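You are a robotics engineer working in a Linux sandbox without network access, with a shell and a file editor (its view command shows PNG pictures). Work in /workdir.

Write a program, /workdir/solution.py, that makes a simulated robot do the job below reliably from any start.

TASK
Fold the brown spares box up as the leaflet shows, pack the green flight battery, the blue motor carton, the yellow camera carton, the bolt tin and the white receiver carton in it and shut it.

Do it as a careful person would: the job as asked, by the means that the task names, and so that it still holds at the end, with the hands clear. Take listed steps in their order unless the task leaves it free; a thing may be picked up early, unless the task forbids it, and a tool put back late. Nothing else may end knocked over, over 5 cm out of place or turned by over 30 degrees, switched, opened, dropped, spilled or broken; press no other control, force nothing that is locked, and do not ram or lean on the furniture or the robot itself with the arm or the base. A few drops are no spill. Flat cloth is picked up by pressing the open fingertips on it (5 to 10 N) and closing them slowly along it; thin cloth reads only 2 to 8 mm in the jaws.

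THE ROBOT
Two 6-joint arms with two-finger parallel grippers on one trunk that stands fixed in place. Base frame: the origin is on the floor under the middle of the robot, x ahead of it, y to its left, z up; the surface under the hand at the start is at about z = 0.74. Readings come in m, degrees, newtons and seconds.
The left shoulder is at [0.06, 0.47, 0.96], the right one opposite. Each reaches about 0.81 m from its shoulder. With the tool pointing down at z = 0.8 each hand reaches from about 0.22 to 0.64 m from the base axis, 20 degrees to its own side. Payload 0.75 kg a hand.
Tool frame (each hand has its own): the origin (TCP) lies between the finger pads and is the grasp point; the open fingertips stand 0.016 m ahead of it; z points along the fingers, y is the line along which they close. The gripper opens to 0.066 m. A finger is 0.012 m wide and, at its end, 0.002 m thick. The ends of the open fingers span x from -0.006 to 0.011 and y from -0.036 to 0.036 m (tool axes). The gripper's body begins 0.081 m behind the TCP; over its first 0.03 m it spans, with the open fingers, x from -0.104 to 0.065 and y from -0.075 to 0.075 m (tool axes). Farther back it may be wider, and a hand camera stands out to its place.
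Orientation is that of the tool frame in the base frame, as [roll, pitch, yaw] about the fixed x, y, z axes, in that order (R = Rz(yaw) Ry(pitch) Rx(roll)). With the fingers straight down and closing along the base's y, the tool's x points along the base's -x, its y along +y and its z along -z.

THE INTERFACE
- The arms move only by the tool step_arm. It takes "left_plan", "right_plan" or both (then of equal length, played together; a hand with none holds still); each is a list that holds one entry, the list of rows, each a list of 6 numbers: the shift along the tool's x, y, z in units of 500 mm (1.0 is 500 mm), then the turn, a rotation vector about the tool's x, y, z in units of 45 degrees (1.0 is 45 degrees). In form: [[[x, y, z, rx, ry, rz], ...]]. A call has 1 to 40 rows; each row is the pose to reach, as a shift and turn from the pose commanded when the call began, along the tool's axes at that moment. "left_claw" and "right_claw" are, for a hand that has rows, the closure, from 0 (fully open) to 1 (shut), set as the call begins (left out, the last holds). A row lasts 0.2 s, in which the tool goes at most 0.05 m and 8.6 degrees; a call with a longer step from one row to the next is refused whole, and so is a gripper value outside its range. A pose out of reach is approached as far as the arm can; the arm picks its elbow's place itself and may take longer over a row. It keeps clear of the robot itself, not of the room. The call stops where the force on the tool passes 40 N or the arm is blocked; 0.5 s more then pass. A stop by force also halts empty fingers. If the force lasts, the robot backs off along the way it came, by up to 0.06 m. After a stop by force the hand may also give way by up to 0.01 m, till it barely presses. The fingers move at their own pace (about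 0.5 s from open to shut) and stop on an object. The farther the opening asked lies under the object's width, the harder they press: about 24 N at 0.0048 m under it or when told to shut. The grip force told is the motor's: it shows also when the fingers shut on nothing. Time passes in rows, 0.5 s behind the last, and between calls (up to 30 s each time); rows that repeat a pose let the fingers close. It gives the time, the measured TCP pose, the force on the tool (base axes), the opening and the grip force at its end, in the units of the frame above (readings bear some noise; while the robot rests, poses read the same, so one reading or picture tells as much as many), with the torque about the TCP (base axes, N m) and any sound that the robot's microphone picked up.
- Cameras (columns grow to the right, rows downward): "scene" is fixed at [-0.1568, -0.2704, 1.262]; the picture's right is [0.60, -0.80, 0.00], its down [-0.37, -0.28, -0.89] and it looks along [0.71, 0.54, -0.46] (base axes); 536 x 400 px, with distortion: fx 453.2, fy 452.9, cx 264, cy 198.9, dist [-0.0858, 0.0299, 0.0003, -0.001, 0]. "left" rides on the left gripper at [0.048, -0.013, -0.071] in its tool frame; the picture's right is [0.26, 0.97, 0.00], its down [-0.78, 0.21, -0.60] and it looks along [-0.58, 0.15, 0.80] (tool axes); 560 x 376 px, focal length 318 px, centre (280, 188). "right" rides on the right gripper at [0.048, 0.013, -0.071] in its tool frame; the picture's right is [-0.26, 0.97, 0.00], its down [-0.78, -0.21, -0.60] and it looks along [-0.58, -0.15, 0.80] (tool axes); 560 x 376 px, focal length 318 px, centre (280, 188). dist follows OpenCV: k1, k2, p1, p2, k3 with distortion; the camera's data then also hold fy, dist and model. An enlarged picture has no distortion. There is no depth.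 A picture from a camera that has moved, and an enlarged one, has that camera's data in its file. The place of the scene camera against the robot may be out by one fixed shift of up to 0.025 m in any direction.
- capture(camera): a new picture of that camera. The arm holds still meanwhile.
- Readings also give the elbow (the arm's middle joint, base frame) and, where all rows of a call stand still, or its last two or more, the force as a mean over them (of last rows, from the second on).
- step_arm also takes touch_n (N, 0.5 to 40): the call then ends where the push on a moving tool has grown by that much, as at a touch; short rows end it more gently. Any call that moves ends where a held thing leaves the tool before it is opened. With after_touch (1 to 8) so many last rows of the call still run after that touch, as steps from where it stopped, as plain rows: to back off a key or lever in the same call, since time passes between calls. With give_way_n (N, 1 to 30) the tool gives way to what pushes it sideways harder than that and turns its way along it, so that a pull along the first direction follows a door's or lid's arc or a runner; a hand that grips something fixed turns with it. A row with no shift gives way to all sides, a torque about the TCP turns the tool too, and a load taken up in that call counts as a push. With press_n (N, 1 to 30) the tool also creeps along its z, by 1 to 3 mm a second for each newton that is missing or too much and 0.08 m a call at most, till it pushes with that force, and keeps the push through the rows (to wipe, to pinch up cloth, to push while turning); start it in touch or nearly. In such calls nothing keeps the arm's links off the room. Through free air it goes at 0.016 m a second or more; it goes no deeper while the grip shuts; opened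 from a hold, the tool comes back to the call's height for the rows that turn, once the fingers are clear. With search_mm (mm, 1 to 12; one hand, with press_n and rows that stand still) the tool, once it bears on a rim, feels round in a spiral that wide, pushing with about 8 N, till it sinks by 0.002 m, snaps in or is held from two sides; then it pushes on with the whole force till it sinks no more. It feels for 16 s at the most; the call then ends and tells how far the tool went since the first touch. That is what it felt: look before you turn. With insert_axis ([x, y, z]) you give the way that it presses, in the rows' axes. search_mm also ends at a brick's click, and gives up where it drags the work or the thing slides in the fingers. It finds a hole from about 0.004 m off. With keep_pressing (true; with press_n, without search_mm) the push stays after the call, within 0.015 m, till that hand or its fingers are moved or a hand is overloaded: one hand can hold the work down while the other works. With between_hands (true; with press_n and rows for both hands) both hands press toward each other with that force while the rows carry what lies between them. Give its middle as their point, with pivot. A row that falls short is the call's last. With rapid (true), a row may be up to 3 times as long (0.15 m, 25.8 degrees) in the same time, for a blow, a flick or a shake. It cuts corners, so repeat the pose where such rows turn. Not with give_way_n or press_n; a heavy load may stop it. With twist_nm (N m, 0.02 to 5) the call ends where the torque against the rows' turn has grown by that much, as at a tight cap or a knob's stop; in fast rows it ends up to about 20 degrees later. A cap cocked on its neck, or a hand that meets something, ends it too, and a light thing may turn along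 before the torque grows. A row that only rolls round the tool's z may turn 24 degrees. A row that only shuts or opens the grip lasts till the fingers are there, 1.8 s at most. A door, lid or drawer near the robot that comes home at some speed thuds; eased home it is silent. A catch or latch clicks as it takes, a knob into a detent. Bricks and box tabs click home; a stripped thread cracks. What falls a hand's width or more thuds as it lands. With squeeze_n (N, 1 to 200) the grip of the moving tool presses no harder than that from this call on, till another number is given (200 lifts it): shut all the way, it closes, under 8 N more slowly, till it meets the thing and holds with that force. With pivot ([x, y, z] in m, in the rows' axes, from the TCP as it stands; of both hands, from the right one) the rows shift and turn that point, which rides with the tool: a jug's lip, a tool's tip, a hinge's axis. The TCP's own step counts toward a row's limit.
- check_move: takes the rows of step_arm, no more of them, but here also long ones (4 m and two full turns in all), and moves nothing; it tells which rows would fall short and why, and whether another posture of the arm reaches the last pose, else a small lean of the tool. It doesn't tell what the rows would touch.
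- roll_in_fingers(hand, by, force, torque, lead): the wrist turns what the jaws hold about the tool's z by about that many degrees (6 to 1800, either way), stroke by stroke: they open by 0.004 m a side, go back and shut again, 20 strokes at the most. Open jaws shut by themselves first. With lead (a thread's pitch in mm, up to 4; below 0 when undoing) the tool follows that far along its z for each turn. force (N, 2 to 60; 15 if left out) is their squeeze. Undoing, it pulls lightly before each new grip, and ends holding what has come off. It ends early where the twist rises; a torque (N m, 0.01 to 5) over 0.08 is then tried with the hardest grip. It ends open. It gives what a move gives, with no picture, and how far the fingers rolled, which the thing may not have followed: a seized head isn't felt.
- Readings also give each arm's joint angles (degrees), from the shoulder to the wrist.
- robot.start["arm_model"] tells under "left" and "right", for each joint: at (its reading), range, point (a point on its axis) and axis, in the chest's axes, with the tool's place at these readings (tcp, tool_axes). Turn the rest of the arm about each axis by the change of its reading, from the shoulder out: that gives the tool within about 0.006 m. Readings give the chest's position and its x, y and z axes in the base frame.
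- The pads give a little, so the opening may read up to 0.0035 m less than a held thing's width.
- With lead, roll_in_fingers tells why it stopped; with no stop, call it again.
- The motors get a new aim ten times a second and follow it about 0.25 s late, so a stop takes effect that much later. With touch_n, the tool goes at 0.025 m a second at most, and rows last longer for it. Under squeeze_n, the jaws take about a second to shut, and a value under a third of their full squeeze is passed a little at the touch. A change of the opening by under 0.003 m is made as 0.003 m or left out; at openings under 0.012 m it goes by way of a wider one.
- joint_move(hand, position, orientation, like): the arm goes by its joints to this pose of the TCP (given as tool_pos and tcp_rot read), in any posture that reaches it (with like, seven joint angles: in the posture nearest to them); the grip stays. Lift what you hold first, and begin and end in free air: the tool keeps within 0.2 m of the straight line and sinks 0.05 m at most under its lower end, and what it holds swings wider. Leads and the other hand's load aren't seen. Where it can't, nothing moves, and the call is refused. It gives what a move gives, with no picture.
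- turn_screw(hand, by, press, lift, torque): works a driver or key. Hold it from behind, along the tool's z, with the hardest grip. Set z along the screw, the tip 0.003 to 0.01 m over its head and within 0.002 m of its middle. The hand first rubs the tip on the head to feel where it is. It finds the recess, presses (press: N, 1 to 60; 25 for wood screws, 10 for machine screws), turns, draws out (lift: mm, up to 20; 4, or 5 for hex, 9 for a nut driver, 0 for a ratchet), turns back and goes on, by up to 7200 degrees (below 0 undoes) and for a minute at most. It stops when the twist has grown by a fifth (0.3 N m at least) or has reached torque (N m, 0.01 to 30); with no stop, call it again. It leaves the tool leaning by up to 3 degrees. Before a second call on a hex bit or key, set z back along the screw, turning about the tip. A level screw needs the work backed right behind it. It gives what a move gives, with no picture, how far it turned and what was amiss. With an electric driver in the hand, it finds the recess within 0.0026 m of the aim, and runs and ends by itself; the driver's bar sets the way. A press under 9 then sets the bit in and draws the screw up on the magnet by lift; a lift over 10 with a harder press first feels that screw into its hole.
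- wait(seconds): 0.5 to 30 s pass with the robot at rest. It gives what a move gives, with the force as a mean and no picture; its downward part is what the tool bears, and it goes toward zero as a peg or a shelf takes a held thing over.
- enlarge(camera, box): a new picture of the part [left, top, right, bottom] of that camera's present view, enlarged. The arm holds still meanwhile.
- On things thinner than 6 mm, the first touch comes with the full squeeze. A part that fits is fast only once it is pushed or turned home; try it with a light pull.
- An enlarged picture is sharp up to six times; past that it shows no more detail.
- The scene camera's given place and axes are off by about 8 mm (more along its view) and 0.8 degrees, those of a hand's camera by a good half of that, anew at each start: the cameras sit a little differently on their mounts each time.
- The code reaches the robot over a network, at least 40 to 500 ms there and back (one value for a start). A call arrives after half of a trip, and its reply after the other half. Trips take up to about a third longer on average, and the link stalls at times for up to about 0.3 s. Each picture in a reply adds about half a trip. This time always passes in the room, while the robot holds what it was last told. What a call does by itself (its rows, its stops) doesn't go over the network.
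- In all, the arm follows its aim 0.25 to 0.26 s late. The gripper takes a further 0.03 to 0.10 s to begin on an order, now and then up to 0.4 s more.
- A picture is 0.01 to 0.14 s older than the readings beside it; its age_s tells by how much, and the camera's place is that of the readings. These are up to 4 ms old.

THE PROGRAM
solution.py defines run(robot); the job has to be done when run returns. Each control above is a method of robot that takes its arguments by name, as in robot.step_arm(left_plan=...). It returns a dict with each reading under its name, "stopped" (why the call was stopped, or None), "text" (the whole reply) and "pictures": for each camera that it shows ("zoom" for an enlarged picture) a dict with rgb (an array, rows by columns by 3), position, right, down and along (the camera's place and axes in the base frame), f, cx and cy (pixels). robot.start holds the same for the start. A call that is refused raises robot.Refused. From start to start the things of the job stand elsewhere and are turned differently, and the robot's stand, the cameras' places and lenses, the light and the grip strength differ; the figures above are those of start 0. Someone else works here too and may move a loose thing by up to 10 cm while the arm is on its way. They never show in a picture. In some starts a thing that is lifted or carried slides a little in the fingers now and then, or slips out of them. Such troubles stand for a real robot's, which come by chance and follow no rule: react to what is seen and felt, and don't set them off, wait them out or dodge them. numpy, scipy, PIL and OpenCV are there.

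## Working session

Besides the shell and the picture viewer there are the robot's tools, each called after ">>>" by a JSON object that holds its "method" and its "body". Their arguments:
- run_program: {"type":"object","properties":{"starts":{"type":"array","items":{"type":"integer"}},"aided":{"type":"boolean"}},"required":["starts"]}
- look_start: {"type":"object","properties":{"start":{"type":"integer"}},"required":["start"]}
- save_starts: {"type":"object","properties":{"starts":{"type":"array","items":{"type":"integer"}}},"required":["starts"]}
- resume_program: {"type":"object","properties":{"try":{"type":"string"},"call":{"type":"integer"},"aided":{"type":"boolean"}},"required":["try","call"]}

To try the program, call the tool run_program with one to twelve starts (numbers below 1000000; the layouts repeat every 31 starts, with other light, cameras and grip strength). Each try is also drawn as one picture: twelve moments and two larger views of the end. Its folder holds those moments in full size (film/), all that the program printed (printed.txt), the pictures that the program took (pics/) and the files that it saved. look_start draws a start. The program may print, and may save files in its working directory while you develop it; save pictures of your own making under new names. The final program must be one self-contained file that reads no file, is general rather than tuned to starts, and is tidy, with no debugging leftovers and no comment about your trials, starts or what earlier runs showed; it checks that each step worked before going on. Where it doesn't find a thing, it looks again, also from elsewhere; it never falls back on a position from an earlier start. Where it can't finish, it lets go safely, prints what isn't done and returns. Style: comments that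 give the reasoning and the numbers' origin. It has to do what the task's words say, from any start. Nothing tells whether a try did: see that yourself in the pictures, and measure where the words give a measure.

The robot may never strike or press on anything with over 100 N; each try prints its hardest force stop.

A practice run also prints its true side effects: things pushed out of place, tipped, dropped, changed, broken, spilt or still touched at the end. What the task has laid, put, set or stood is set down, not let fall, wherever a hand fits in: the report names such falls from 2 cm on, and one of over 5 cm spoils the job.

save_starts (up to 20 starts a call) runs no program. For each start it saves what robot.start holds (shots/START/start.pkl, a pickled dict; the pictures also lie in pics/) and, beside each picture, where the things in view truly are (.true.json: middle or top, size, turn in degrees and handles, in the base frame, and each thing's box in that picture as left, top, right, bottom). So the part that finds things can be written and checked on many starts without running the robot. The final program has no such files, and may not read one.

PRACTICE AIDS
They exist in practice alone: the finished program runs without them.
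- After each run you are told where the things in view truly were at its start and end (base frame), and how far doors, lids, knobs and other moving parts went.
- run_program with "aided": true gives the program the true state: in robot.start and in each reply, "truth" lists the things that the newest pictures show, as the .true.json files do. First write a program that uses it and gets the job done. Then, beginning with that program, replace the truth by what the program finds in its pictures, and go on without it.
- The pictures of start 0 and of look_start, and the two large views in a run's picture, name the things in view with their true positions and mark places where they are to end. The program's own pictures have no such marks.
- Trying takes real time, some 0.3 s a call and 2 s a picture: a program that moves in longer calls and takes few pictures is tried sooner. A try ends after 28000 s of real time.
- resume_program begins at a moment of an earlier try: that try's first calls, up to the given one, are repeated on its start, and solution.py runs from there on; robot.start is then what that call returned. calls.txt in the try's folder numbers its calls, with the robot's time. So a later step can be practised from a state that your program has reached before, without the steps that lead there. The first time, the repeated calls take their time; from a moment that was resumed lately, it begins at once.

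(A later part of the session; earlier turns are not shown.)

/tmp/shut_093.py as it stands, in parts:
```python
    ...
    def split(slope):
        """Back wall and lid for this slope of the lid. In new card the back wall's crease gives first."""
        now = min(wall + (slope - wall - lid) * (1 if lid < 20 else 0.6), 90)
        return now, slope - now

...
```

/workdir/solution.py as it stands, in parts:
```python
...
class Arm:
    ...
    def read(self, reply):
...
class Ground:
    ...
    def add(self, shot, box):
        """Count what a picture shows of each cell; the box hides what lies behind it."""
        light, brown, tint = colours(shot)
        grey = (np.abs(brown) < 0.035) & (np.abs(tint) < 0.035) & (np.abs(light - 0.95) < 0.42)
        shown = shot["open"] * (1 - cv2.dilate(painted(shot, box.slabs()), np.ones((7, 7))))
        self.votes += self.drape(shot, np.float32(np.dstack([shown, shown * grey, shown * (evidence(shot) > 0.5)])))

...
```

```bash
cd /workdir && cat > unused.py <<'E'
import ast,sys,re,collections
t=open('solution.py').read()
tree=ast.parse(t)
names=collections.Counter(re.findall(r'[A-Za-z_]\w*',re.sub(r'#.*','',t)))
for n in ast.walk(tree):
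    if isinstance(n,(ast.FunctionDef,ast.ClassDef)) and names[n.name]<2: print('unused def',n.name)
for n in tree.body:
    if isinstance(n,ast.Assign):
        for x in ast.walk(n.targets[0]):
            if isinstance(x,ast.Name) and names[x.id]<2: print('unused const',x.id)
    if isinstance(n,(ast.Import,ast.ImportFrom)): print('import',n.lineno,[a.asname or a.name for a in n.names])
# duplicates
c=collections.Counter()
for n in tree.body:
    if isinstance(n,(ast.FunctionDef,ast.ClassDef)): c[n.name]+=1
    if isinstance(n,ast.Assign):
        for x in ast.walk(n.targets[0]):
            if isinstance(x,ast.Name): c[x.id]+=1
print('dups',[k for k,v in c.items() if v>1])
# unused locals / params
for f in ast.walk(tree):
    if isinstance(f,ast.FunctionDef):
        st={};ld=set()
        for x in ast.walk(f):
            if isinstance(x,ast.Name):
                (st.setdefault(x.id,x.lineno) if isinstance(x.ctx,ast.Store) else ld.add(x.id))
        for a in f.args.args:
            if a.arg not in ld and a.arg!='self': print('unused param',f.name,a.arg)
        for k in st:
            if k not in ld and k!='_': print('unused local',f.name,k,st[k])
import builtins
defined=set(dir(builtins))
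for x in ast.walk(tree):
    if isinstance(x,ast.Name) and isinstance(x.ctx,ast.Store): defined.add(x.id)
    if isinstance(x,(ast.FunctionDef,ast.ClassDef)): defined.add(x.name)
    if isinstance(x,ast.arg): defined.add(x.arg)
    if isinstance(x,ast.alias): defined.add((x.asname or x.name).split('.')[0])
    if isinstance(x,ast.ExceptHandler) and x.name: defined.add(x.name)
for x in ast.walk(tree):
    if isinstance(x,ast.Name) and isinstance(x.ctx,ast.Load) and x.id not in defined: print('UNDEFINED',x.id,x.lineno)
E
python3 unused.py; grep -n -i -E "open\(|pickle|truth|start [0-9]|run [0-9]|trial|debug" solution.py | head -20; cat src/main.py
```

```text
import 1 ['lru_cache']
import 2 ['product']
import 4 ['cv2']
import 5 ['np']
import 6 ['least_squares']
import 7 ['Rot']
dups []
unused local go tipped 1617
unused local go least 1675
unused local go clicked 1793
825:                trials = [box.bent({name: a}) for a in np.arange(least, most + 1, 3.0)]
826:                box = max(trials, key=lambda b: sum(np.vdot(np.float32(painted(s, b.slabs())), evidence(s)) for s in shots)
from shut import *
# ---------------------------------------------------------------- the job

def fold_sides(bench):
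    """The side that the hand reaches better comes first; it is then the handle to bring the other within reach."""
    def rating(name):
        try:
            st, score = stance(bench, name, ROCKING, (0, 25, -25))
        except Trouble:
            return -np.inf
        # The outer fingertip has to sink below the card. Before x = 0.26 it may meet the robot's own stand.
        return score - max(0.26 - apply(st.at(INNER, -8, 0, 0, 66), st.tip(OUTER, 66))[0], 0) / (1.5 * MM)

    first, second = sorted(("left side", "right side"), key=rating, reverse=True)
    try:
        crease(bench, first)
    except Trouble:
        first, second = second, first
        crease(bench, first)
    slide(bench, first, 0.33, [(-70, -235), (0, -235), (70, -235), (-165, 0), (165, 0)], second)
    crease(bench, second)


def fold_front(bench):
    for name in ("left front ear", "right front ear"):
        fold_ear(bench, name)
    crease(bench, "wall top")
    lock_front(bench)


def fold_back(bench):
    for name in ("left back ear", "right back ear"):
        fold_ear(bench, name)
    unpin(bench)


def fold_lid(bench):
    """Wings and flap can be creased only while the lid lies flat on the table."""
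    for name in ("right lid wing", "left lid wing", "lid flap"):
        slide(bench, "front wall", 0.42, [(-60, -140), (60, -140), (-155, 245), (155, 245), (0, 385)], name)
        crease(bench, name)
    soften_back(bench)


STEPS = (("find the box and the goods", survey), ("fold the sides up", fold_sides), ("fold and lock the front wall", fold_front),
         ("turn the back ears in", fold_back), ("crease the lid's wings, its flap and the back wall", fold_lid), ("pack the goods", pack),
         ("shut the box", shut))


def leave(bench):
    """Both hands let go and go back to where they are clear of everything."""
    for arm in bench.rig.arms:
        try:
            if bench.is_low(arm):
                bench.withdraw(arm)
            if bench.box:
                bench.travel(arm, PARK)
        except Trouble as trouble:
            print(f"the {arm.side} hand stays where it is: {trouble}")


def run(robot):
    bench = Bench(Rig(robot))
    for i, (_, step) in enumerate(STEPS):
        try:
            step(bench)
        except Trouble as trouble:
            print(f"Gave up: {trouble}. Not done: {'; '.join(what for what, _ in STEPS[i:])}.")
            break
    else:
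        print("The box is folded, packed and shut.")
    leave(bench)
```

>>> {"method": "run_program", "body": {"starts": [63,64,65,66,70,71,72,73,74,80,84,90]}}

```text
start 63: the program ran to its end; ended at 1681 s after 925 calls; force stops 0; side effects: none; picture: runs/100_start63/film.png
truly, at the start (base frame, m): brown spares box middle [0.386, 0.277, 0.741], turned 167.0 degrees; green flight battery middle [0.452, -0.177, 0.76], turned -77.0 degrees; brown spares box inside top [0.386, 0.275, 0.743], turned 167.0 degrees; blue motor carton middle [0.322, -0.189, 0.759], turned -76.0 degrees; yellow camera carton middle [0.396, -0.227, 0.759], turned -85.0 degrees; bolt tin middle [0.521, -0.212, 0.756], turned -80.0 degrees; white receiver carton middle [0.553, -0.141, 0.756], turned -86.0 degrees; picking board middle [0.44, -0.192, 0.743], turned -80.0 degrees; brown spares box lid flap middle [0.307, -0.051, 0.741], turned to 0.0 degrees (shut 90.0, open 0.0); brown spares box lid middle [0.332, 0.054, 0.741], turned to -0.0 degrees (shut 90.0, open 0.0); brown spares box back wall middle [0.359, 0.163, 0.741], turned to -0.0 degrees (shut 90.0, open 0.0); brown spares box left lid wing middle [0.441, 0.024, 0.741], turned to 0.0 degrees (shut 90.0, open 0.0); brown spares box right lid wing middle [0.223, 0.077, 0.741], turned to 0.0 degrees (shut 90.0, open 0.0); brown spares box right back ear middle [0.24, 0.192, 0.741], turned to 0.0 degrees (shut 90.0, open 0.0); video goggles middle [0.414, -0.39, 0.766], turned -90.0 degrees; brown spares box left back ear middle [0.477, 0.135, 0.741], turned to 0.0 degrees (shut 90.0, open 0.0)
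truly, at the end (base frame, m): brown spares box lid middle [0.408, 0.406, 0.793], turned to 92.1 degrees (shut 90.0, open 0.0); brown spares box wall top middle [0.411, 0.502, 0.793], turned to 82.5 degrees (shut 90.0, open 0.0); purple antenna middle [0.539, -0.42, 0.773], turned -90.0 degrees; brown spares box lid flap middle [0.411, 0.494, 0.772], turned to 87.5 degrees (shut 90.0, open 0.0); brown spares box inner wall middle [0.411, 0.498, 0.768], turned to 96.6 degrees (shut 90.0, open 0.0); brown spares box left side middle [0.505, 0.41, 0.767], turned to 89.2 degrees (shut 90.0, open 0.0); purple antenna middle [0.539, -0.36, 0.773], turned -90.0 degrees; brown spares box front wall middle [0.412, 0.505, 0.767], turned to 89.5 degrees (shut 90.0, open 0.0); video goggles middle [0.414, -0.39, 0.766], turned -90.0 degrees; brown spares box right lid wing middle [0.316, 0.413, 0.773], turned to 87.8 degrees (shut 90.0, open 0.0); brown spares box back wall middle [0.405, 0.321, 0.767], turned to 87.5 degrees (shut 90.0, open 0.0); brown spares box right side middle [0.312, 0.417, 0.767], turned to 89.2 degrees (shut 90.0, open 0.0); antenna holder middle [0.539, -0.39, 0.749], turned -90.0 degrees; black tray middle [0.439, -0.618, 0.757], turned -90.0 degrees; folded orange t-shirt middle [0.444, 0.682, 0.771], turned -89.0 degrees
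truly, parts that move: brown spares box lid flap turns from 90 (shut) to 0 (open) degrees: 0 at the start, -0.1 to 121.9 on the way, 87.5 at the end; brown spares box lid turns from 90 (shut) to 0 (open) degrees: -0 at the start, -2.7 to 92.1 on the way, 92.1 at the end; brown spares box back wall turns from 90 (shut) to 0 (open) degrees: -0 at the start, -0.2 to 90.5 on the way, 87.5 at the end; brown spares box left lid wing turns from 90 (shut) to 0 (open) degrees: 0 at the start, -0.1 to 166.2 on the way, 87.8 at the end; brown spares box right lid wing turns from 90 (shut) to 0 (open) degrees: 0 at the start, -0.1 to 167 on the way, 87.8 at the end; brown spares box right back ear turns from 90 (shut) to 0 (open) degrees: 0 at the start, -24.9 to 163.1 on the way, 89.6 at the end; brown spares box left back ear turns from 90 (shut) to 0 (open) degrees: 0 at the start, -18.2 to 167.1 on the way, 89.6 at the end; brown spares box inner wall turns from 90 (shut) to 0 (open) degrees: -0 at the start, -0 to 107.9 on the way, 96.6 at the end
The box is folded, packed and shut.

start 64: the program ran to its end; ended at 1710 s after 863 calls; force stops 0; side effects: none; picture: runs/100_start64/film.png
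truly, at the start (base frame, m): brown spares box middle [0.437, 0.284, 0.741], turned -179.0 degrees; green flight battery middle [0.486, -0.196, 0.76], turned -83.0 degrees; brown spares box inside top [0.437, 0.282, 0.743], turned -179.0 degrees; blue motor carton middle [0.356, -0.193, 0.759], turned -82.0 degrees; yellow camera carton middle [0.425, -0.239, 0.759], turned -91.0 degrees; bolt tin middle [0.551, -0.239, 0.756], turned -86.0 degrees; white receiver carton middle [0.591, -0.172, 0.756], turned -92.0 degrees; brown spares box right lid wing middle [0.328, 0.05, 0.741], turned to 0.0 degrees (shut 90.0, open 0.0); brown spares box right back ear middle [0.316, 0.166, 0.741], turned to 0.0 degrees (shut 90.0, open 0.0); brown spares box lid flap middle [0.441, -0.053, 0.741], turned to 0.0 degrees (shut 90.0, open 0.0); brown spares box lid middle [0.44, 0.055, 0.741], turned to 0.0 degrees (shut 90.0, open 0.0); picking board middle [0.473, -0.21, 0.743], turned -86.0 degrees; brown spares box back wall middle [0.438, 0.167, 0.741], turned to -0.0 degrees (shut 90.0, open 0.0); brown spares box right side middle [0.315, 0.282, 0.741], turned to 0.0 degrees (shut 90.0, open 0.0); video goggles middle [0.414, -0.39, 0.766], turned -90.0 degrees; brown spares box left lid wing middle [0.552, 0.053, 0.741], turned to 0.0 degrees (shut 90.0, open 0.0)
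truly, at the end (base frame, m): brown spares box lid middle [0.415, 0.403, 0.792], turned to 92.8 degrees (shut 90.0, open 0.0); brown spares box wall top middle [0.421, 0.499, 0.793], turned to 82.5 degrees (shut 90.0, open 0.0); brown spares box inner wall middle [0.421, 0.495, 0.768], turned to 96.6 degrees (shut 90.0, open 0.0); purple antenna middle [0.539, -0.42, 0.773], turned -90.0 degrees; brown spares box front wall middle [0.421, 0.502, 0.767], turned to 89.5 degrees (shut 90.0, open 0.0); brown spares box left side middle [0.513, 0.405, 0.767], turned to 89.3 degrees (shut 90.0, open 0.0); purple antenna middle [0.539, -0.36, 0.773], turned -90.0 degrees; brown spares box right lid wing middle [0.323, 0.411, 0.772], turned to 87.9 degrees (shut 90.0, open 0.0); video goggles middle [0.414, -0.39, 0.766], turned -90.0 degrees; brown spares box back wall middle [0.411, 0.318, 0.767], turned to 87.6 degrees (shut 90.0, open 0.0); brown spares box right side middle [0.319, 0.416, 0.767], turned to 89.3 degrees (shut 90.0, open 0.0); antenna holder middle [0.539, -0.39, 0.749], turned -90.0 degrees; black tray middle [0.439, -0.618, 0.757], turned -90.0 degrees; folded orange t-shirt middle [0.444, 0.683, 0.771], turned -89.0 degrees
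truly, parts that move: brown spares box right lid wing turns from 90 (shut) to 0 (open) degrees: 0 at the start, -0.1 to 166.9 on the way, 87.9 at the end; brown spares box right back ear turns from 90 (shut) to 0 (open) degrees: 0 at the start, -24.9 to 162.9 on the way, 89.6 at the end; brown spares box lid flap turns from 90 (shut) to 0 (open) degrees: 0 at the start, -0.1 to 123.3 on the way, 86.9 at the end; brown spares box lid turns from 90 (shut) to 0 (open) degrees: 0 at the start, -2.3 to 92.8 on the way, 92.8 at the end; brown spares box back wall turns from 90 (shut) to 0 (open) degrees: -0 at the start, -0.5 to 90.5 on the way, 87.6 at the end; brown spares box right side turns from 90 (shut) to 0 (open) degrees: 0 at the start, -0.1 to 147.8 on the way, 89.3 at the end; brown spares box left lid wing turns from 90 (shut) to 0 (open) degrees: 0 at the start, -0.1 to 166.6 on the way, 88.1 at the end; brown spares box wall top turns from 90 (shut) to 0 (open) degrees: -0 at the start, -0 to 111.3 on the way, 82.5 at the end
The box is folded, packed and shut.

start 65: the program ran to its end; ended at 1726 s after 946 calls; force stops 2, the hardest at 52 N; side effects: none; picture: runs/100_start65/film.png
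truly, at the start (base frame, m): brown spares box middle [0.49, 0.248, 0.741], turned 178.0 degrees; green flight battery middle [0.527, -0.215, 0.76], turned -75.0 degrees; brown spares box inside top [0.49, 0.246, 0.743], turned 178.0 degrees; blue motor carton middle [0.397, -0.23, 0.759], turned -74.0 degrees; yellow camera carton middle [0.472, -0.266, 0.759], turned -83.0 degrees; bolt tin middle [0.597, -0.248, 0.756], turned -78.0 degrees; white receiver carton middle [0.627, -0.177, 0.756], turned -84.0 degrees; brown spares box right back ear middle [0.365, 0.135, 0.741], turned to 0.0 degrees (shut 90.0, open 0.0); brown spares box back wall middle [0.486, 0.131, 0.741], turned to -0.0 degrees (shut 90.0, open 0.0); brown spares box right lid wing middle [0.371, 0.019, 0.741], turned to 0.0 degrees (shut 90.0, open 0.0); brown spares box right side middle [0.368, 0.252, 0.741], turned to 0.0 degrees (shut 90.0, open 0.0); picking board middle [0.516, -0.23, 0.743], turned -78.0 degrees; brown spares box lid middle [0.483, 0.019, 0.741], turned to 0.0 degrees (shut 90.0, open 0.0); brown spares box lid flap middle [0.48, -0.089, 0.741], turned to 0.0 degrees (shut 90.0, open 0.0); brown spares box left back ear middle [0.608, 0.128, 0.741], turned to 0.0 degrees (shut 90.0, open 0.0); video goggles middle [0.464, -0.44, 0.766], turned -90.0 degrees
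truly, at the end (base frame, m): brown spares box wall top middle [0.42, 0.452, 0.793], turned to 83.5 degrees (shut 90.0, open 0.0); brown spares box lid middle [0.409, 0.357, 0.792], turned to 92.6 degrees (shut 90.0, open 0.0); brown spares box lid flap middle [0.419, 0.443, 0.771], turned to 87.2 degrees (shut 90.0, open 0.0); brown spares box inner wall middle [0.42, 0.448, 0.768], turned to 95.7 degrees (shut 90.0, open 0.0); brown spares box front wall middle [0.421, 0.455, 0.767], turned to 89.5 degrees (shut 90.0, open 0.0); video goggles middle [0.464, -0.44, 0.766], turned -90.0 degrees; brown spares box left side middle [0.506, 0.352, 0.767], turned to 89.3 degrees (shut 90.0, open 0.0); brown spares box right lid wing middle [0.317, 0.371, 0.772], turned to 87.9 degrees (shut 90.0, open 0.0); purple antenna middle [0.589, -0.41, 0.773], turned -90.0 degrees; purple antenna middle [0.589, -0.47, 0.773], turned -90.0 degrees; brown spares box right side middle [0.314, 0.375, 0.767], turned to 89.3 degrees (shut 90.0, open 0.0); brown spares box back wall middle [0.399, 0.272, 0.767], turned to 87.5 degrees (shut 90.0, open 0.0); folded orange t-shirt middle [0.494, 0.632, 0.771], turned -89.0 degrees; antenna holder middle [0.589, -0.44, 0.749], turned -90.0 degrees; folded orange t-shirt middle [0.502, 0.637, 0.75], turned -91.0 degrees
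truly, parts that move: brown spares box right back ear turns from 90 (shut) to 0 (open) degrees: 0 at the start, -1.9 to 164.6 on the way, 89.6 at the end; brown spares box back wall turns from 90 (shut) to 0 (open) degrees: -0 at the start, -0.3 to 90.5 on the way, 87.5 at the end; brown spares box right lid wing turns from 90 (shut) to 0 (open) degrees: 0 at the start, -3.5 to 166.9 on the way, 87.9 at the end; brown spares box right side turns from 90 (shut) to 0 (open) degrees: 0 at the start, -0.1 to 136.4 on the way, 89.3 at the end; brown spares box lid turns from 90 (shut) to 0 (open) degrees: 0 at the start, -2.4 to 92.6 on the way, 92.6 at the end; brown spares box lid flap turns from 90 (shut) to 0 (open) degrees: 0 at the start, -0.1 to 120.7 on the way, 87.2 at the end; brown spares box left back ear turns from 90 (shut) to 0 (open) degrees: 0 at the start, -17.1 to 163.7 on the way, 89.6 at the end; brown spares box left lid wing turns from 90 (shut) to 0 (open) degrees: 0 at the start, -0.1 to 167.2 on the way, 87.9 at the end
fold the right side up: stopped in row 7 (left hand): the force on the tool passed its limit at 40 N (the readings are from after the stop); the commanded pose is now the measured one
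lock the front wall: stopped in row 4 (left hand): the force on the tool passed its limit at 52 N (the readings are from after the stop); the commanded pose is now the measured one
pack the white receiver carton: it is no longer where it was
The box is folded, packed and shut.

start 66: the program ran to its end; ended at 1697 s after 879 calls; force stops 1, the hardest at 40 N; side effects: none; picture: runs/100_start66/film.png
truly, at the start (base frame, m): brown spares box middle [0.433, 0.398, 0.741], turned -173.0 degrees; green flight battery middle [0.486, -0.074, 0.76], turned -91.0 degrees; brown spares box inside top [0.433, 0.397, 0.743], turned -173.0 degrees; blue motor carton middle [0.357, -0.053, 0.759], turned -90.0 degrees; yellow camera carton middle [0.419, -0.107, 0.759], turned -99.0 degrees; bolt tin middle [0.544, -0.125, 0.756], turned -94.0 degrees; white receiver carton middle [0.593, -0.064, 0.756], turned -100.0 degrees; black tray middle [0.439, -0.518, 0.757], turned -90.0 degrees; brown spares box right back ear middle [0.327, 0.267, 0.741], turned to 0.0 degrees (shut 90.0, open 0.0); brown spares box right lid wing middle [0.351, 0.154, 0.741], turned to 0.0 degrees (shut 90.0, open 0.0); brown spares box back wall middle [0.448, 0.282, 0.741], turned to -0.0 degrees (shut 90.0, open 0.0); brown spares box lid middle [0.462, 0.171, 0.741], turned to 0.0 degrees (shut 90.0, open 0.0); brown spares box right side middle [0.312, 0.383, 0.741], turned to 0.0 degrees (shut 90.0, open 0.0); brown spares box lid flap middle [0.475, 0.064, 0.741], turned to 0.0 degrees (shut 90.0, open 0.0); brown spares box left back ear middle [0.569, 0.298, 0.741], turned to 0.0 degrees (shut 90.0, open 0.0); brown spares box left lid wing middle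 [0.573, 0.182, 0.741], turned to 0.0 degrees (shut 90.0, open 0.0)
truly, at the end (base frame, m): brown spares box lid middle [0.414, 0.397, 0.792], turned to 92.6 degrees (shut 90.0, open 0.0); brown spares box wall top middle [0.419, 0.492, 0.793], turned to 81.9 degrees (shut 90.0, open 0.0); brown spares box left lid wing middle [0.507, 0.396, 0.772], turned to 88.9 degrees (shut 90.0, open 0.0); brown spares box inner wall middle [0.419, 0.488, 0.768], turned to 97.2 degrees (shut 90.0, open 0.0); brown spares box front wall middle [0.419, 0.496, 0.767], turned to 89.5 degrees (shut 90.0, open 0.0); brown spares box left side middle [0.512, 0.399, 0.767], turned to 89.3 degrees (shut 90.0, open 0.0); brown spares box right lid wing middle [0.322, 0.405, 0.772], turned to 88.1 degrees (shut 90.0, open 0.0); purple antenna middle [0.539, -0.32, 0.773], turned -90.0 degrees; brown spares box back wall middle [0.41, 0.311, 0.767], turned to 87.6 degrees (shut 90.0, open 0.0); brown spares box right side middle [0.318, 0.409, 0.767], turned to 89.3 degrees (shut 90.0, open 0.0); black tray middle [0.439, -0.518, 0.757], turned -90.0 degrees; video goggles middle [0.414, -0.29, 0.766], turned -90.0 degrees; purple antenna middle [0.539, -0.26, 0.773], turned -90.0 degrees; antenna holder middle [0.539, -0.29, 0.749], turned -90.0 degrees
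truly, parts that move: brown spares box right back ear turns from 90 (shut) to 0 (open) degrees: 0 at the start, -21.5 to 160.9 on the way, 89.7 at the end; brown spares box right lid wing turns from 90 (shut) to 0 (open) degrees: 0 at the start, -0.1 to 168.1 on the way, 88.1 at the end; brown spares box back wall turns from 90 (shut) to 0 (open) degrees: -0 at the start, -0.4 to 90.5 on the way, 87.6 at the end; brown spares box lid turns from 90 (shut) to 0 (open) degrees: 0 at the start, -2 to 92.6 on the way, 92.6 at the end; brown spares box right side turns from 90 (shut) to 0 (open) degrees: 0 at the start, -0.1 to 146.7 on the way, 89.3 at the end; brown spares box lid flap turns from 90 (shut) to 0 (open) degrees: 0 at the start, -0.1 to 125.9 on the way, 87.1 at the end; brown spares box left back ear turns from 90 (shut) to 0 (open) degrees: 0 at the start, -23.4 to 164.1 on the way, 89.7 at the end; brown spares box left lid wing turns from 90 (shut) to 0 (open) degrees: 0 at the start, -0.1 to 168 on the way, 88.9 at the end
fold the right side up: stopped in row 7 (left hand): the force on the tool passed its limit at 40 N (the readings are from after the stop); the commanded pose is now the measured one
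pack the blue motor carton: stopped in row 5 (left hand): the held thing left the tool; the commanded pose is now the measured one
pack the yellow camera carton: it is no longer where it was
The box is folded, packed and shut.

start 70: the program ran to its end; ended at 1700 s after 881 calls; force stops 0; side effects: none; picture: runs/100_start70/film.png
truly, at the start (base frame, m): brown spares box middle [0.433, 0.313, 0.741], turned -171.0 degrees; green flight battery middle [0.473, -0.166, 0.76], turned -96.0 degrees; brown spares box inside top [0.433, 0.311, 0.743], turned -171.0 degrees; blue motor carton middle [0.346, -0.135, 0.759], turned -95.0 degrees; yellow camera carton middle [0.403, -0.194, 0.759], turned -104.0 degrees; bolt tin middle [0.527, -0.221, 0.756], turned -99.0 degrees; white receiver carton middle [0.58, -0.165, 0.756], turned -105.0 degrees; picking board middle [0.457, -0.176, 0.743], turned -99.0 degrees; brown spares box right back ear middle [0.33, 0.179, 0.741], turned to 0.0 degrees (shut 90.0, open 0.0); brown spares box back wall middle [0.451, 0.197, 0.741], turned to -0.0 degrees (shut 90.0, open 0.0); brown spares box right lid wing middle [0.358, 0.066, 0.741], turned to 0.0 degrees (shut 90.0, open 0.0); brown spares box lid middle [0.468, 0.086, 0.741], turned to 0.0 degrees (shut 90.0, open 0.0); brown spares box right side middle [0.312, 0.294, 0.741], turned to 0.0 degrees (shut 90.0, open 0.0); video goggles middle [0.414, -0.39, 0.766], turned -90.0 degrees; brown spares box lid flap middle [0.485, -0.02, 0.741], turned to 0.0 degrees (shut 90.0, open 0.0); brown spares box left back ear middle [0.571, 0.217, 0.741], turned to 0.0 degrees (shut 90.0, open 0.0)
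truly, at the end (base frame, m): brown spares box lid middle [0.421, 0.402, 0.792], turned to 92.7 degrees (shut 90.0, open 0.0); brown spares box wall top middle [0.426, 0.497, 0.793], turned to 84.0 degrees (shut 90.0, open 0.0); brown spares box lid flap middle [0.426, 0.489, 0.771], turned to 87.0 degrees (shut 90.0, open 0.0); purple antenna middle [0.539, -0.42, 0.773], turned -90.0 degrees; brown spares box inner wall middle [0.426, 0.493, 0.768], turned to 95.2 degrees (shut 90.0, open 0.0); brown spares box front wall middle [0.426, 0.5, 0.767], turned to 89.5 degrees (shut 90.0, open 0.0); brown spares box left side middle [0.518, 0.404, 0.767], turned to 89.3 degrees (shut 90.0, open 0.0); purple antenna middle [0.539, -0.36, 0.773], turned -90.0 degrees; video goggles middle [0.414, -0.39, 0.766], turned -90.0 degrees; brown spares box right lid wing middle [0.329, 0.409, 0.772], turned to 88.0 degrees (shut 90.0, open 0.0); brown spares box right side middle [0.325, 0.413, 0.767], turned to 89.3 degrees (shut 90.0, open 0.0); brown spares box back wall middle [0.417, 0.316, 0.767], turned to 87.5 degrees (shut 90.0, open 0.0); antenna holder middle [0.539, -0.39, 0.749], turned -90.0 degrees; black tray middle [0.439, -0.618, 0.757], turned -90.0 degrees; folded orange t-shirt middle [0.444, 0.682, 0.771], turned -89.0 degrees
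truly, parts that move: brown spares box right back ear turns from 90 (shut) to 0 (open) degrees: 0 at the start, -26.4 to 162.6 on the way, 89.6 at the end; brown spares box back wall turns from 90 (shut) to 0 (open) degrees: -0 at the start, -0.2 to 90.5 on the way, 87.5 at the end; brown spares box right lid wing turns from 90 (shut) to 0 (open) degrees: 0 at the start, -0.1 to 167.5 on the way, 88 at the end; brown spares box lid turns from 90 (shut) to 0 (open) degrees: 0 at the start, -2.5 to 92.7 on the way, 92.7 at the end; brown spares box right side turns from 90 (shut) to 0 (open) degrees: 0 at the start, -0.1 to 148.4 on the way, 89.3 at the end; brown spares box lid flap turns from 90 (shut) to 0 (open) degrees: 0 at the start, -0.1 to 121.5 on the way, 87 at the end; brown spares box left back ear turns from 90 (shut) to 0 (open) degrees: 0 at the start, -28.9 to 163.8 on the way, 89.6 at the end; brown spares box front wall turns from 90 (shut) to 0 (open) degrees: -0 at the start, -0.2 to 91.1 on the way, 89.5 at the end
pack the bolt tin: it is no longer where it was
The box is folded, packed and shut.

start 71: the program ran to its end; ended at 1544 s after 852 calls; force stops 0; side effects: none; picture: runs/100_start71/film.png
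truly, at the start (base frame, m): brown spares box middle [0.375, 0.359, 0.741], turned 179.0 degrees; green flight battery middle [0.493, -0.104, 0.76], turned -94.0 degrees; brown spares box inside top [0.375, 0.357, 0.743], turned 179.0 degrees; blue motor carton middle [0.365, -0.078, 0.759], turned -93.0 degrees; yellow camera carton middle [0.425, -0.135, 0.759], turned -102.0 degrees; bolt tin middle [0.55, -0.157, 0.756], turned -97.0 degrees; white receiver carton middle [0.601, -0.099, 0.756], turned -103.0 degrees; brown spares box back wall middle [0.372, 0.241, 0.741], turned to -0.0 degrees (shut 90.0, open 0.0); picking board middle [0.478, -0.115, 0.743], turned -97.0 degrees; brown spares box lid flap middle [0.368, 0.022, 0.741], turned to 0.0 degrees (shut 90.0, open 0.0); brown spares box lid middle [0.37, 0.129, 0.741], turned to 0.0 degrees (shut 90.0, open 0.0); brown spares box right back ear middle [0.25, 0.244, 0.741], turned to 0.0 degrees (shut 90.0, open 0.0); brown spares box right lid wing middle [0.258, 0.128, 0.741], turned to 0.0 degrees (shut 90.0, open 0.0); brown spares box left back ear middle [0.494, 0.239, 0.741], turned to 0.0 degrees (shut 90.0, open 0.0); brown spares box left lid wing middle [0.482, 0.124, 0.741], turned to 0.0 degrees (shut 90.0, open 0.0); video goggles middle [0.414, -0.34, 0.766], turned -90.0 degrees
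truly, at the end (base frame, m): brown spares box lid middle [0.415, 0.397, 0.793], turned to 92.4 degrees (shut 90.0, open 0.0); brown spares box wall top middle [0.418, 0.493, 0.793], turned to 83.9 degrees (shut 90.0, open 0.0); brown spares box left lid wing middle [0.508, 0.398, 0.773], turned to 88.8 degrees (shut 90.0, open 0.0); brown spares box inner wall middle [0.418, 0.489, 0.768], turned to 95.2 degrees (shut 90.0, open 0.0); brown spares box front wall middle [0.418, 0.496, 0.767], turned to 89.5 degrees (shut 90.0, open 0.0); purple antenna middle [0.539, -0.37, 0.773], turned -90.0 degrees; brown spares box left side middle [0.512, 0.401, 0.767], turned to 89.2 degrees (shut 90.0, open 0.0); brown spares box right lid wing middle [0.323, 0.403, 0.773], turned to 88.3 degrees (shut 90.0, open 0.0); brown spares box back wall middle [0.413, 0.311, 0.767], turned to 87.5 degrees (shut 90.0, open 0.0); video goggles middle [0.414, -0.34, 0.766], turned -90.0 degrees; purple antenna middle [0.539, -0.31, 0.773], turned -90.0 degrees; brown spares box right side middle [0.319, 0.407, 0.767], turned to 89.2 degrees (shut 90.0, open 0.0); black tray middle [0.439, -0.568, 0.757], turned -90.0 degrees; antenna holder middle [0.539, -0.34, 0.749], turned -90.0 degrees
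truly, parts that move: brown spares box back wall turns from 90 (shut) to 0 (open) degrees: -0 at the start, -0.1 to 90.5 on the way, 87.5 at the end; brown spares box lid flap turns from 90 (shut) to 0 (open) degrees: 0 at the start, -0.1 to 124.5 on the way, 87.3 at the end; brown spares box lid turns from 90 (shut) to 0 (open) degrees: 0 at the start, -1.2 to 92.4 on the way, 92.4 at the end; brown spares box right back ear turns from 90 (shut) to 0 (open) degrees: 0 at the start, -21.2 to 161.5 on the way, 89.6 at the end; brown spares box right lid wing turns from 90 (shut) to 0 (open) degrees: 0 at the start, -0.1 to 168.5 on the way, 88.3 at the end; brown spares box left back ear turns from 90 (shut) to 0 (open) degrees: 0 at the start, -19.2 to 163.2 on the way, 89.6 at the end; brown spares box left lid wing turns from 90 (shut) to 0 (open) degrees: 0 at the start, -0.1 to 169 on the way, 88.8 at the end; brown spares box left front ear turns from 90 (shut) to 0 (open) degrees: -0 at the start, -19 to 130.7 on the way, 89.6 at the end
The box is folded, packed and shut.

start 72: the program ran to its end; ended at 1827 s after 926 calls; force stops 0; side effects: none; picture: runs/100_start72/film.png
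truly, at the start (base frame, m): brown spares box middle [0.48, 0.262, 0.741], turned 171.0 degrees; green flight battery middle [0.472, -0.163, 0.76], turned -76.0 degrees; brown spares box inside top [0.48, 0.261, 0.743], turned 171.0 degrees; blue motor carton middle [0.343, -0.176, 0.759], turned -75.0 degrees; yellow camera carton middle [0.417, -0.213, 0.759], turned -84.0 degrees; bolt tin middle [0.542, -0.198, 0.756], turned -79.0 degrees; white receiver carton middle [0.573, -0.127, 0.756], turned -85.0 degrees; brown spares box right back ear middle [0.342, 0.166, 0.741], turned to 0.0 degrees (shut 90.0, open 0.0); brown spares box right lid wing middle [0.333, 0.05, 0.741], turned to 0.0 degrees (shut 90.0, open 0.0); brown spares box lid flap middle [0.428, -0.07, 0.741], turned to 0.0 degrees (shut 90.0, open 0.0); brown spares box back wall middle [0.462, 0.146, 0.741], turned to -0.0 degrees (shut 90.0, open 0.0); brown spares box lid middle [0.445, 0.036, 0.741], turned to 0.0 degrees (shut 90.0, open 0.0); picking board middle [0.461, -0.178, 0.743], turned -79.0 degrees; brown spares box right side middle [0.359, 0.281, 0.741], turned to 0.0 degrees (shut 90.0, open 0.0); brown spares box left lid wing middle [0.555, 0.015, 0.741], turned to 0.0 degrees (shut 90.0, open 0.0); brown spares box left back ear middle [0.583, 0.128, 0.741], turned to 0.0 degrees (shut 90.0, open 0.0)
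truly, at the end (base frame, m): brown spares box lid middle [0.428, 0.413, 0.792], turned to 92.4 degrees (shut 90.0, open 0.0); brown spares box wall top middle [0.435, 0.508, 0.793], turned to 83.3 degrees (shut 90.0, open 0.0); brown spares box left lid wing middle [0.52, 0.41, 0.773], turned to 89.5 degrees (shut 90.0, open 0.0); purple antenna middle [0.539, -0.42, 0.773], turned -90.0 degrees; brown spares box inner wall middle [0.434, 0.505, 0.768], turned to 95.8 degrees (shut 90.0, open 0.0); brown spares box front wall middle [0.435, 0.512, 0.767], turned to 89.5 degrees (shut 90.0, open 0.0); brown spares box left side middle [0.525, 0.414, 0.767], turned to 89.3 degrees (shut 90.0, open 0.0); brown spares box right lid wing middle [0.336, 0.423, 0.773], turned to 87.9 degrees (shut 90.0, open 0.0); purple antenna middle [0.539, -0.36, 0.773], turned -90.0 degrees; video goggles middle [0.415, -0.39, 0.766], turned -90.0 degrees; brown spares box back wall middle [0.422, 0.328, 0.767], turned to 87.5 degrees (shut 90.0, open 0.0); brown spares box right side middle [0.332, 0.427, 0.767], turned to 89.3 degrees (shut 90.0, open 0.0); antenna holder middle [0.539, -0.39, 0.749], turned -90.0 degrees; black tray middle [0.439, -0.618, 0.757], turned -90.0 degrees; folded orange t-shirt middle [0.443, 0.682, 0.771], turned -89.0 degrees
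truly, parts that move: brown spares box right back ear turns from 90 (shut) to 0 (open) degrees: 0 at the start, -30.7 to 162.1 on the way, 89.6 at the end; brown spares box right lid wing turns from 90 (shut) to 0 (open) degrees: 0 at the start, -0.1 to 167.7 on the way, 87.9 at the end; brown spares box lid flap turns from 90 (shut) to 0 (open) degrees: 0 at the start, -0.1 to 122.4 on the way, 87.2 at the end; brown spares box back wall turns from 90 (shut) to 0 (open) degrees: -0 at the start, -0.4 to 90.5 on the way, 87.5 at the end; brown spares box lid turns from 90 (shut) to 0 (open) degrees: 0 at the start, -2.1 to 92.4 on the way, 92.4 at the end; brown spares box right side turns from 90 (shut) to 0 (open) degrees: 0 at the start, -0.1 to 150 on the way, 89.3 at the end; brown spares box left lid wing turns from 90 (shut) to 0 (open) degrees: 0 at the start, -0.1 to 168.6 on the way, 89.5 at the end; brown spares box left back ear turns from 90 (shut) to 0 (open) degrees: 0 at the start, -30.6 to 165.9 on the way, 89.6 at the end
The box is folded, packed and shut.

start 73: the program ran to its end; ended at 1628 s after 901 calls; force stops 0; side effects: none; picture: runs/100_start73/film.png
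truly, at the start (base frame, m): brown spares box middle [0.441, 0.308, 0.741], turned 162.0 degrees; green flight battery middle [0.465, -0.131, 0.76], turned -78.0 degrees; brown spares box inside top [0.441, 0.307, 0.743], turned 162.0 degrees; blue motor carton middle [0.335, -0.141, 0.759], turned -77.0 degrees; yellow camera carton middle [0.408, -0.179, 0.759], turned -86.0 degrees; bolt tin middle [0.534, -0.167, 0.756], turned -81.0 degrees; white receiver carton middle [0.567, -0.097, 0.756], turned -87.0 degrees; brown spares box lid middle [0.372, 0.09, 0.741], turned to 0.0 degrees (shut 90.0, open 0.0); brown spares box right lid wing middle [0.264, 0.121, 0.741], turned to 0.0 degrees (shut 90.0, open 0.0); brown spares box back wall middle [0.406, 0.197, 0.741], turned to -0.0 degrees (shut 90.0, open 0.0); brown spares box right back ear middle [0.29, 0.234, 0.741], turned to 0.0 degrees (shut 90.0, open 0.0); brown spares box lid flap middle [0.339, -0.013, 0.741], turned to 0.0 degrees (shut 90.0, open 0.0); picking board middle [0.453, -0.146, 0.743], turned -81.0 degrees; brown spares box left lid wing middle [0.478, 0.053, 0.741], turned to 0.0 degrees (shut 90.0, open 0.0); brown spares box left back ear middle [0.522, 0.16, 0.741], turned to 0.0 degrees (shut 90.0, open 0.0); video goggles middle [0.414, -0.34, 0.766], turned -90.0 degrees
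truly, at the end (base frame, m): brown spares box lid middle [0.403, 0.412, 0.792], turned to 92.5 degrees (shut 90.0, open 0.0); brown spares box wall top middle [0.412, 0.507, 0.793], turned to 82.9 degrees (shut 90.0, open 0.0); brown spares box left side middle [0.5, 0.41, 0.767], turned to 89.3 degrees (shut 90.0, open 0.0); brown spares box inner wall middle [0.412, 0.504, 0.768], turned to 96.2 degrees (shut 90.0, open 0.0); purple antenna middle [0.539, -0.37, 0.773], turned -90.0 degrees; brown spares box front wall middle [0.413, 0.511, 0.767], turned to 89.5 degrees (shut 90.0, open 0.0); brown spares box right lid wing middle [0.311, 0.425, 0.773], turned to 87.9 degrees (shut 90.0, open 0.0); brown spares box back wall middle [0.394, 0.327, 0.767], turned to 87.5 degrees (shut 90.0, open 0.0); video goggles middle [0.414, -0.34, 0.766], turned -90.0 degrees; purple antenna middle [0.539, -0.31, 0.773], turned -90.0 degrees; brown spares box right side middle [0.307, 0.429, 0.767], turned to 89.3 degrees (shut 90.0, open 0.0); black tray middle [0.439, -0.568, 0.757], turned -90.0 degrees; antenna holder middle [0.539, -0.34, 0.749], turned -90.0 degrees
truly, parts that move: brown spares box lid turns from 90 (shut) to 0 (open) degrees: 0 at the start, -2.6 to 92.5 on the way, 92.5 at the end; brown spares box right lid wing turns from 90 (shut) to 0 (open) degrees: 0 at the start, -0.1 to 167.6 on the way, 87.9 at the end; brown spares box back wall turns from 90 (shut) to 0 (open) degrees: -0 at the start, -0.6 to 90.5 on the way, 87.5 at the end; brown spares box right back ear turns from 90 (shut) to 0 (open) degrees: 0 at the start, -25.3 to 164.4 on the way, 89.6 at the end; brown spares box lid flap turns from 90 (shut) to 0 (open) degrees: 0 at the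 start, -0.1 to 126.6 on the way, 87.2 at the end; brown spares box left lid wing turns from 90 (shut) to 0 (open) degrees: 0 at the start, -0.1 to 169.3 on the way, 88.8 at the end; brown spares box left back ear turns from 90 (shut) to 0 (open) degrees: 0 at the start, -21.1 to 164.7 on the way, 89.6 at the end; brown spares box front wall turns from 90 (shut) to 0 (open) degrees: -0 at the start, -0.2 to 92.1 on the way, 89.5 at the end
The box is folded, packed and shut.

start 74: the program ran to its end; ended at 1675 s after 875 calls; force stops 0; side effects: none; picture: runs/100_start74/film.png
truly, at the start (base frame, m): brown spares box middle [0.445, 0.226, 0.741], turned 173.0 degrees; green flight battery middle [0.484, -0.247, 0.76], turned -89.0 degrees; brown spares box inside top [0.445, 0.225, 0.743], turned 173.0 degrees; blue motor carton middle [0.355, -0.23, 0.759], turned -88.0 degrees; yellow camera carton middle [0.419, -0.283, 0.759], turned -97.0 degrees; bolt tin middle [0.544, -0.296, 0.756], turned -92.0 degrees; white receiver carton middle [0.591, -0.234, 0.756], turned -98.0 degrees; brown spares box right back ear middle [0.31, 0.125, 0.741], turned to 0.0 degrees (shut 90.0, open 0.0); brown spares box right lid wing middle [0.306, 0.009, 0.741], turned to 0.0 degrees (shut 90.0, open 0.0); brown spares box back wall middle [0.431, 0.11, 0.741], turned to -0.0 degrees (shut 90.0, open 0.0); brown spares box lid middle [0.418, -0.001, 0.741], turned to 0.0 degrees (shut 90.0, open 0.0); brown spares box right side middle [0.324, 0.241, 0.741], turned to 0.0 degrees (shut 90.0, open 0.0); brown spares box lid flap middle [0.405, -0.108, 0.741], turned to 0.0 degrees (shut 90.0, open 0.0); brown spares box left lid wing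 middle [0.528, -0.018, 0.741], turned to 0.0 degrees (shut 90.0, open 0.0); brown spares box left back ear middle [0.552, 0.096, 0.741], turned to 0.0 degrees (shut 90.0, open 0.0); picking board middle [0.47, -0.259, 0.743], turned -92.0 degrees
truly, at the end (base frame, m): brown spares box wall top middle [0.427, 0.405, 0.793], turned to 82.7 degrees (shut 90.0, open 0.0); brown spares box lid middle [0.414, 0.31, 0.792], turned to 92.5 degrees (shut 90.0, open 0.0); brown spares box lid flap middle [0.426, 0.397, 0.771], turned to 87.2 degrees (shut 90.0, open 0.0); brown spares box inner wall middle [0.426, 0.401, 0.768], turned to 96.4 degrees (shut 90.0, open 0.0); brown spares box front wall middle [0.427, 0.408, 0.767], turned to 89.5 degrees (shut 90.0, open 0.0); purple antenna middle [0.539, -0.46, 0.773], turned -90.0 degrees; purple antenna middle [0.539, -0.52, 0.773], turned -90.0 degrees; video goggles middle [0.414, -0.49, 0.766], turned -90.0 degrees; folded orange t-shirt middle [0.444, 0.583, 0.771], turned -89.0 degrees; brown spares box left side middle [0.511, 0.304, 0.767], turned to 89.3 degrees (shut 90.0, open 0.0); brown spares box right lid wing middle [0.322, 0.326, 0.772], turned to 87.9 degrees (shut 90.0, open 0.0); brown spares box right side middle [0.319, 0.33, 0.767], turned to 89.3 degrees (shut 90.0, open 0.0); antenna holder middle [0.539, -0.49, 0.749], turned -90.0 degrees; folded orange t-shirt middle [0.452, 0.587, 0.75], turned -91.0 degrees; brown spares box back wall middle [0.403, 0.225, 0.767], turned to 87.5 degrees (shut 90.0, open 0.0); picking board middle [0.47, -0.259, 0.743], turned -92.0 degrees
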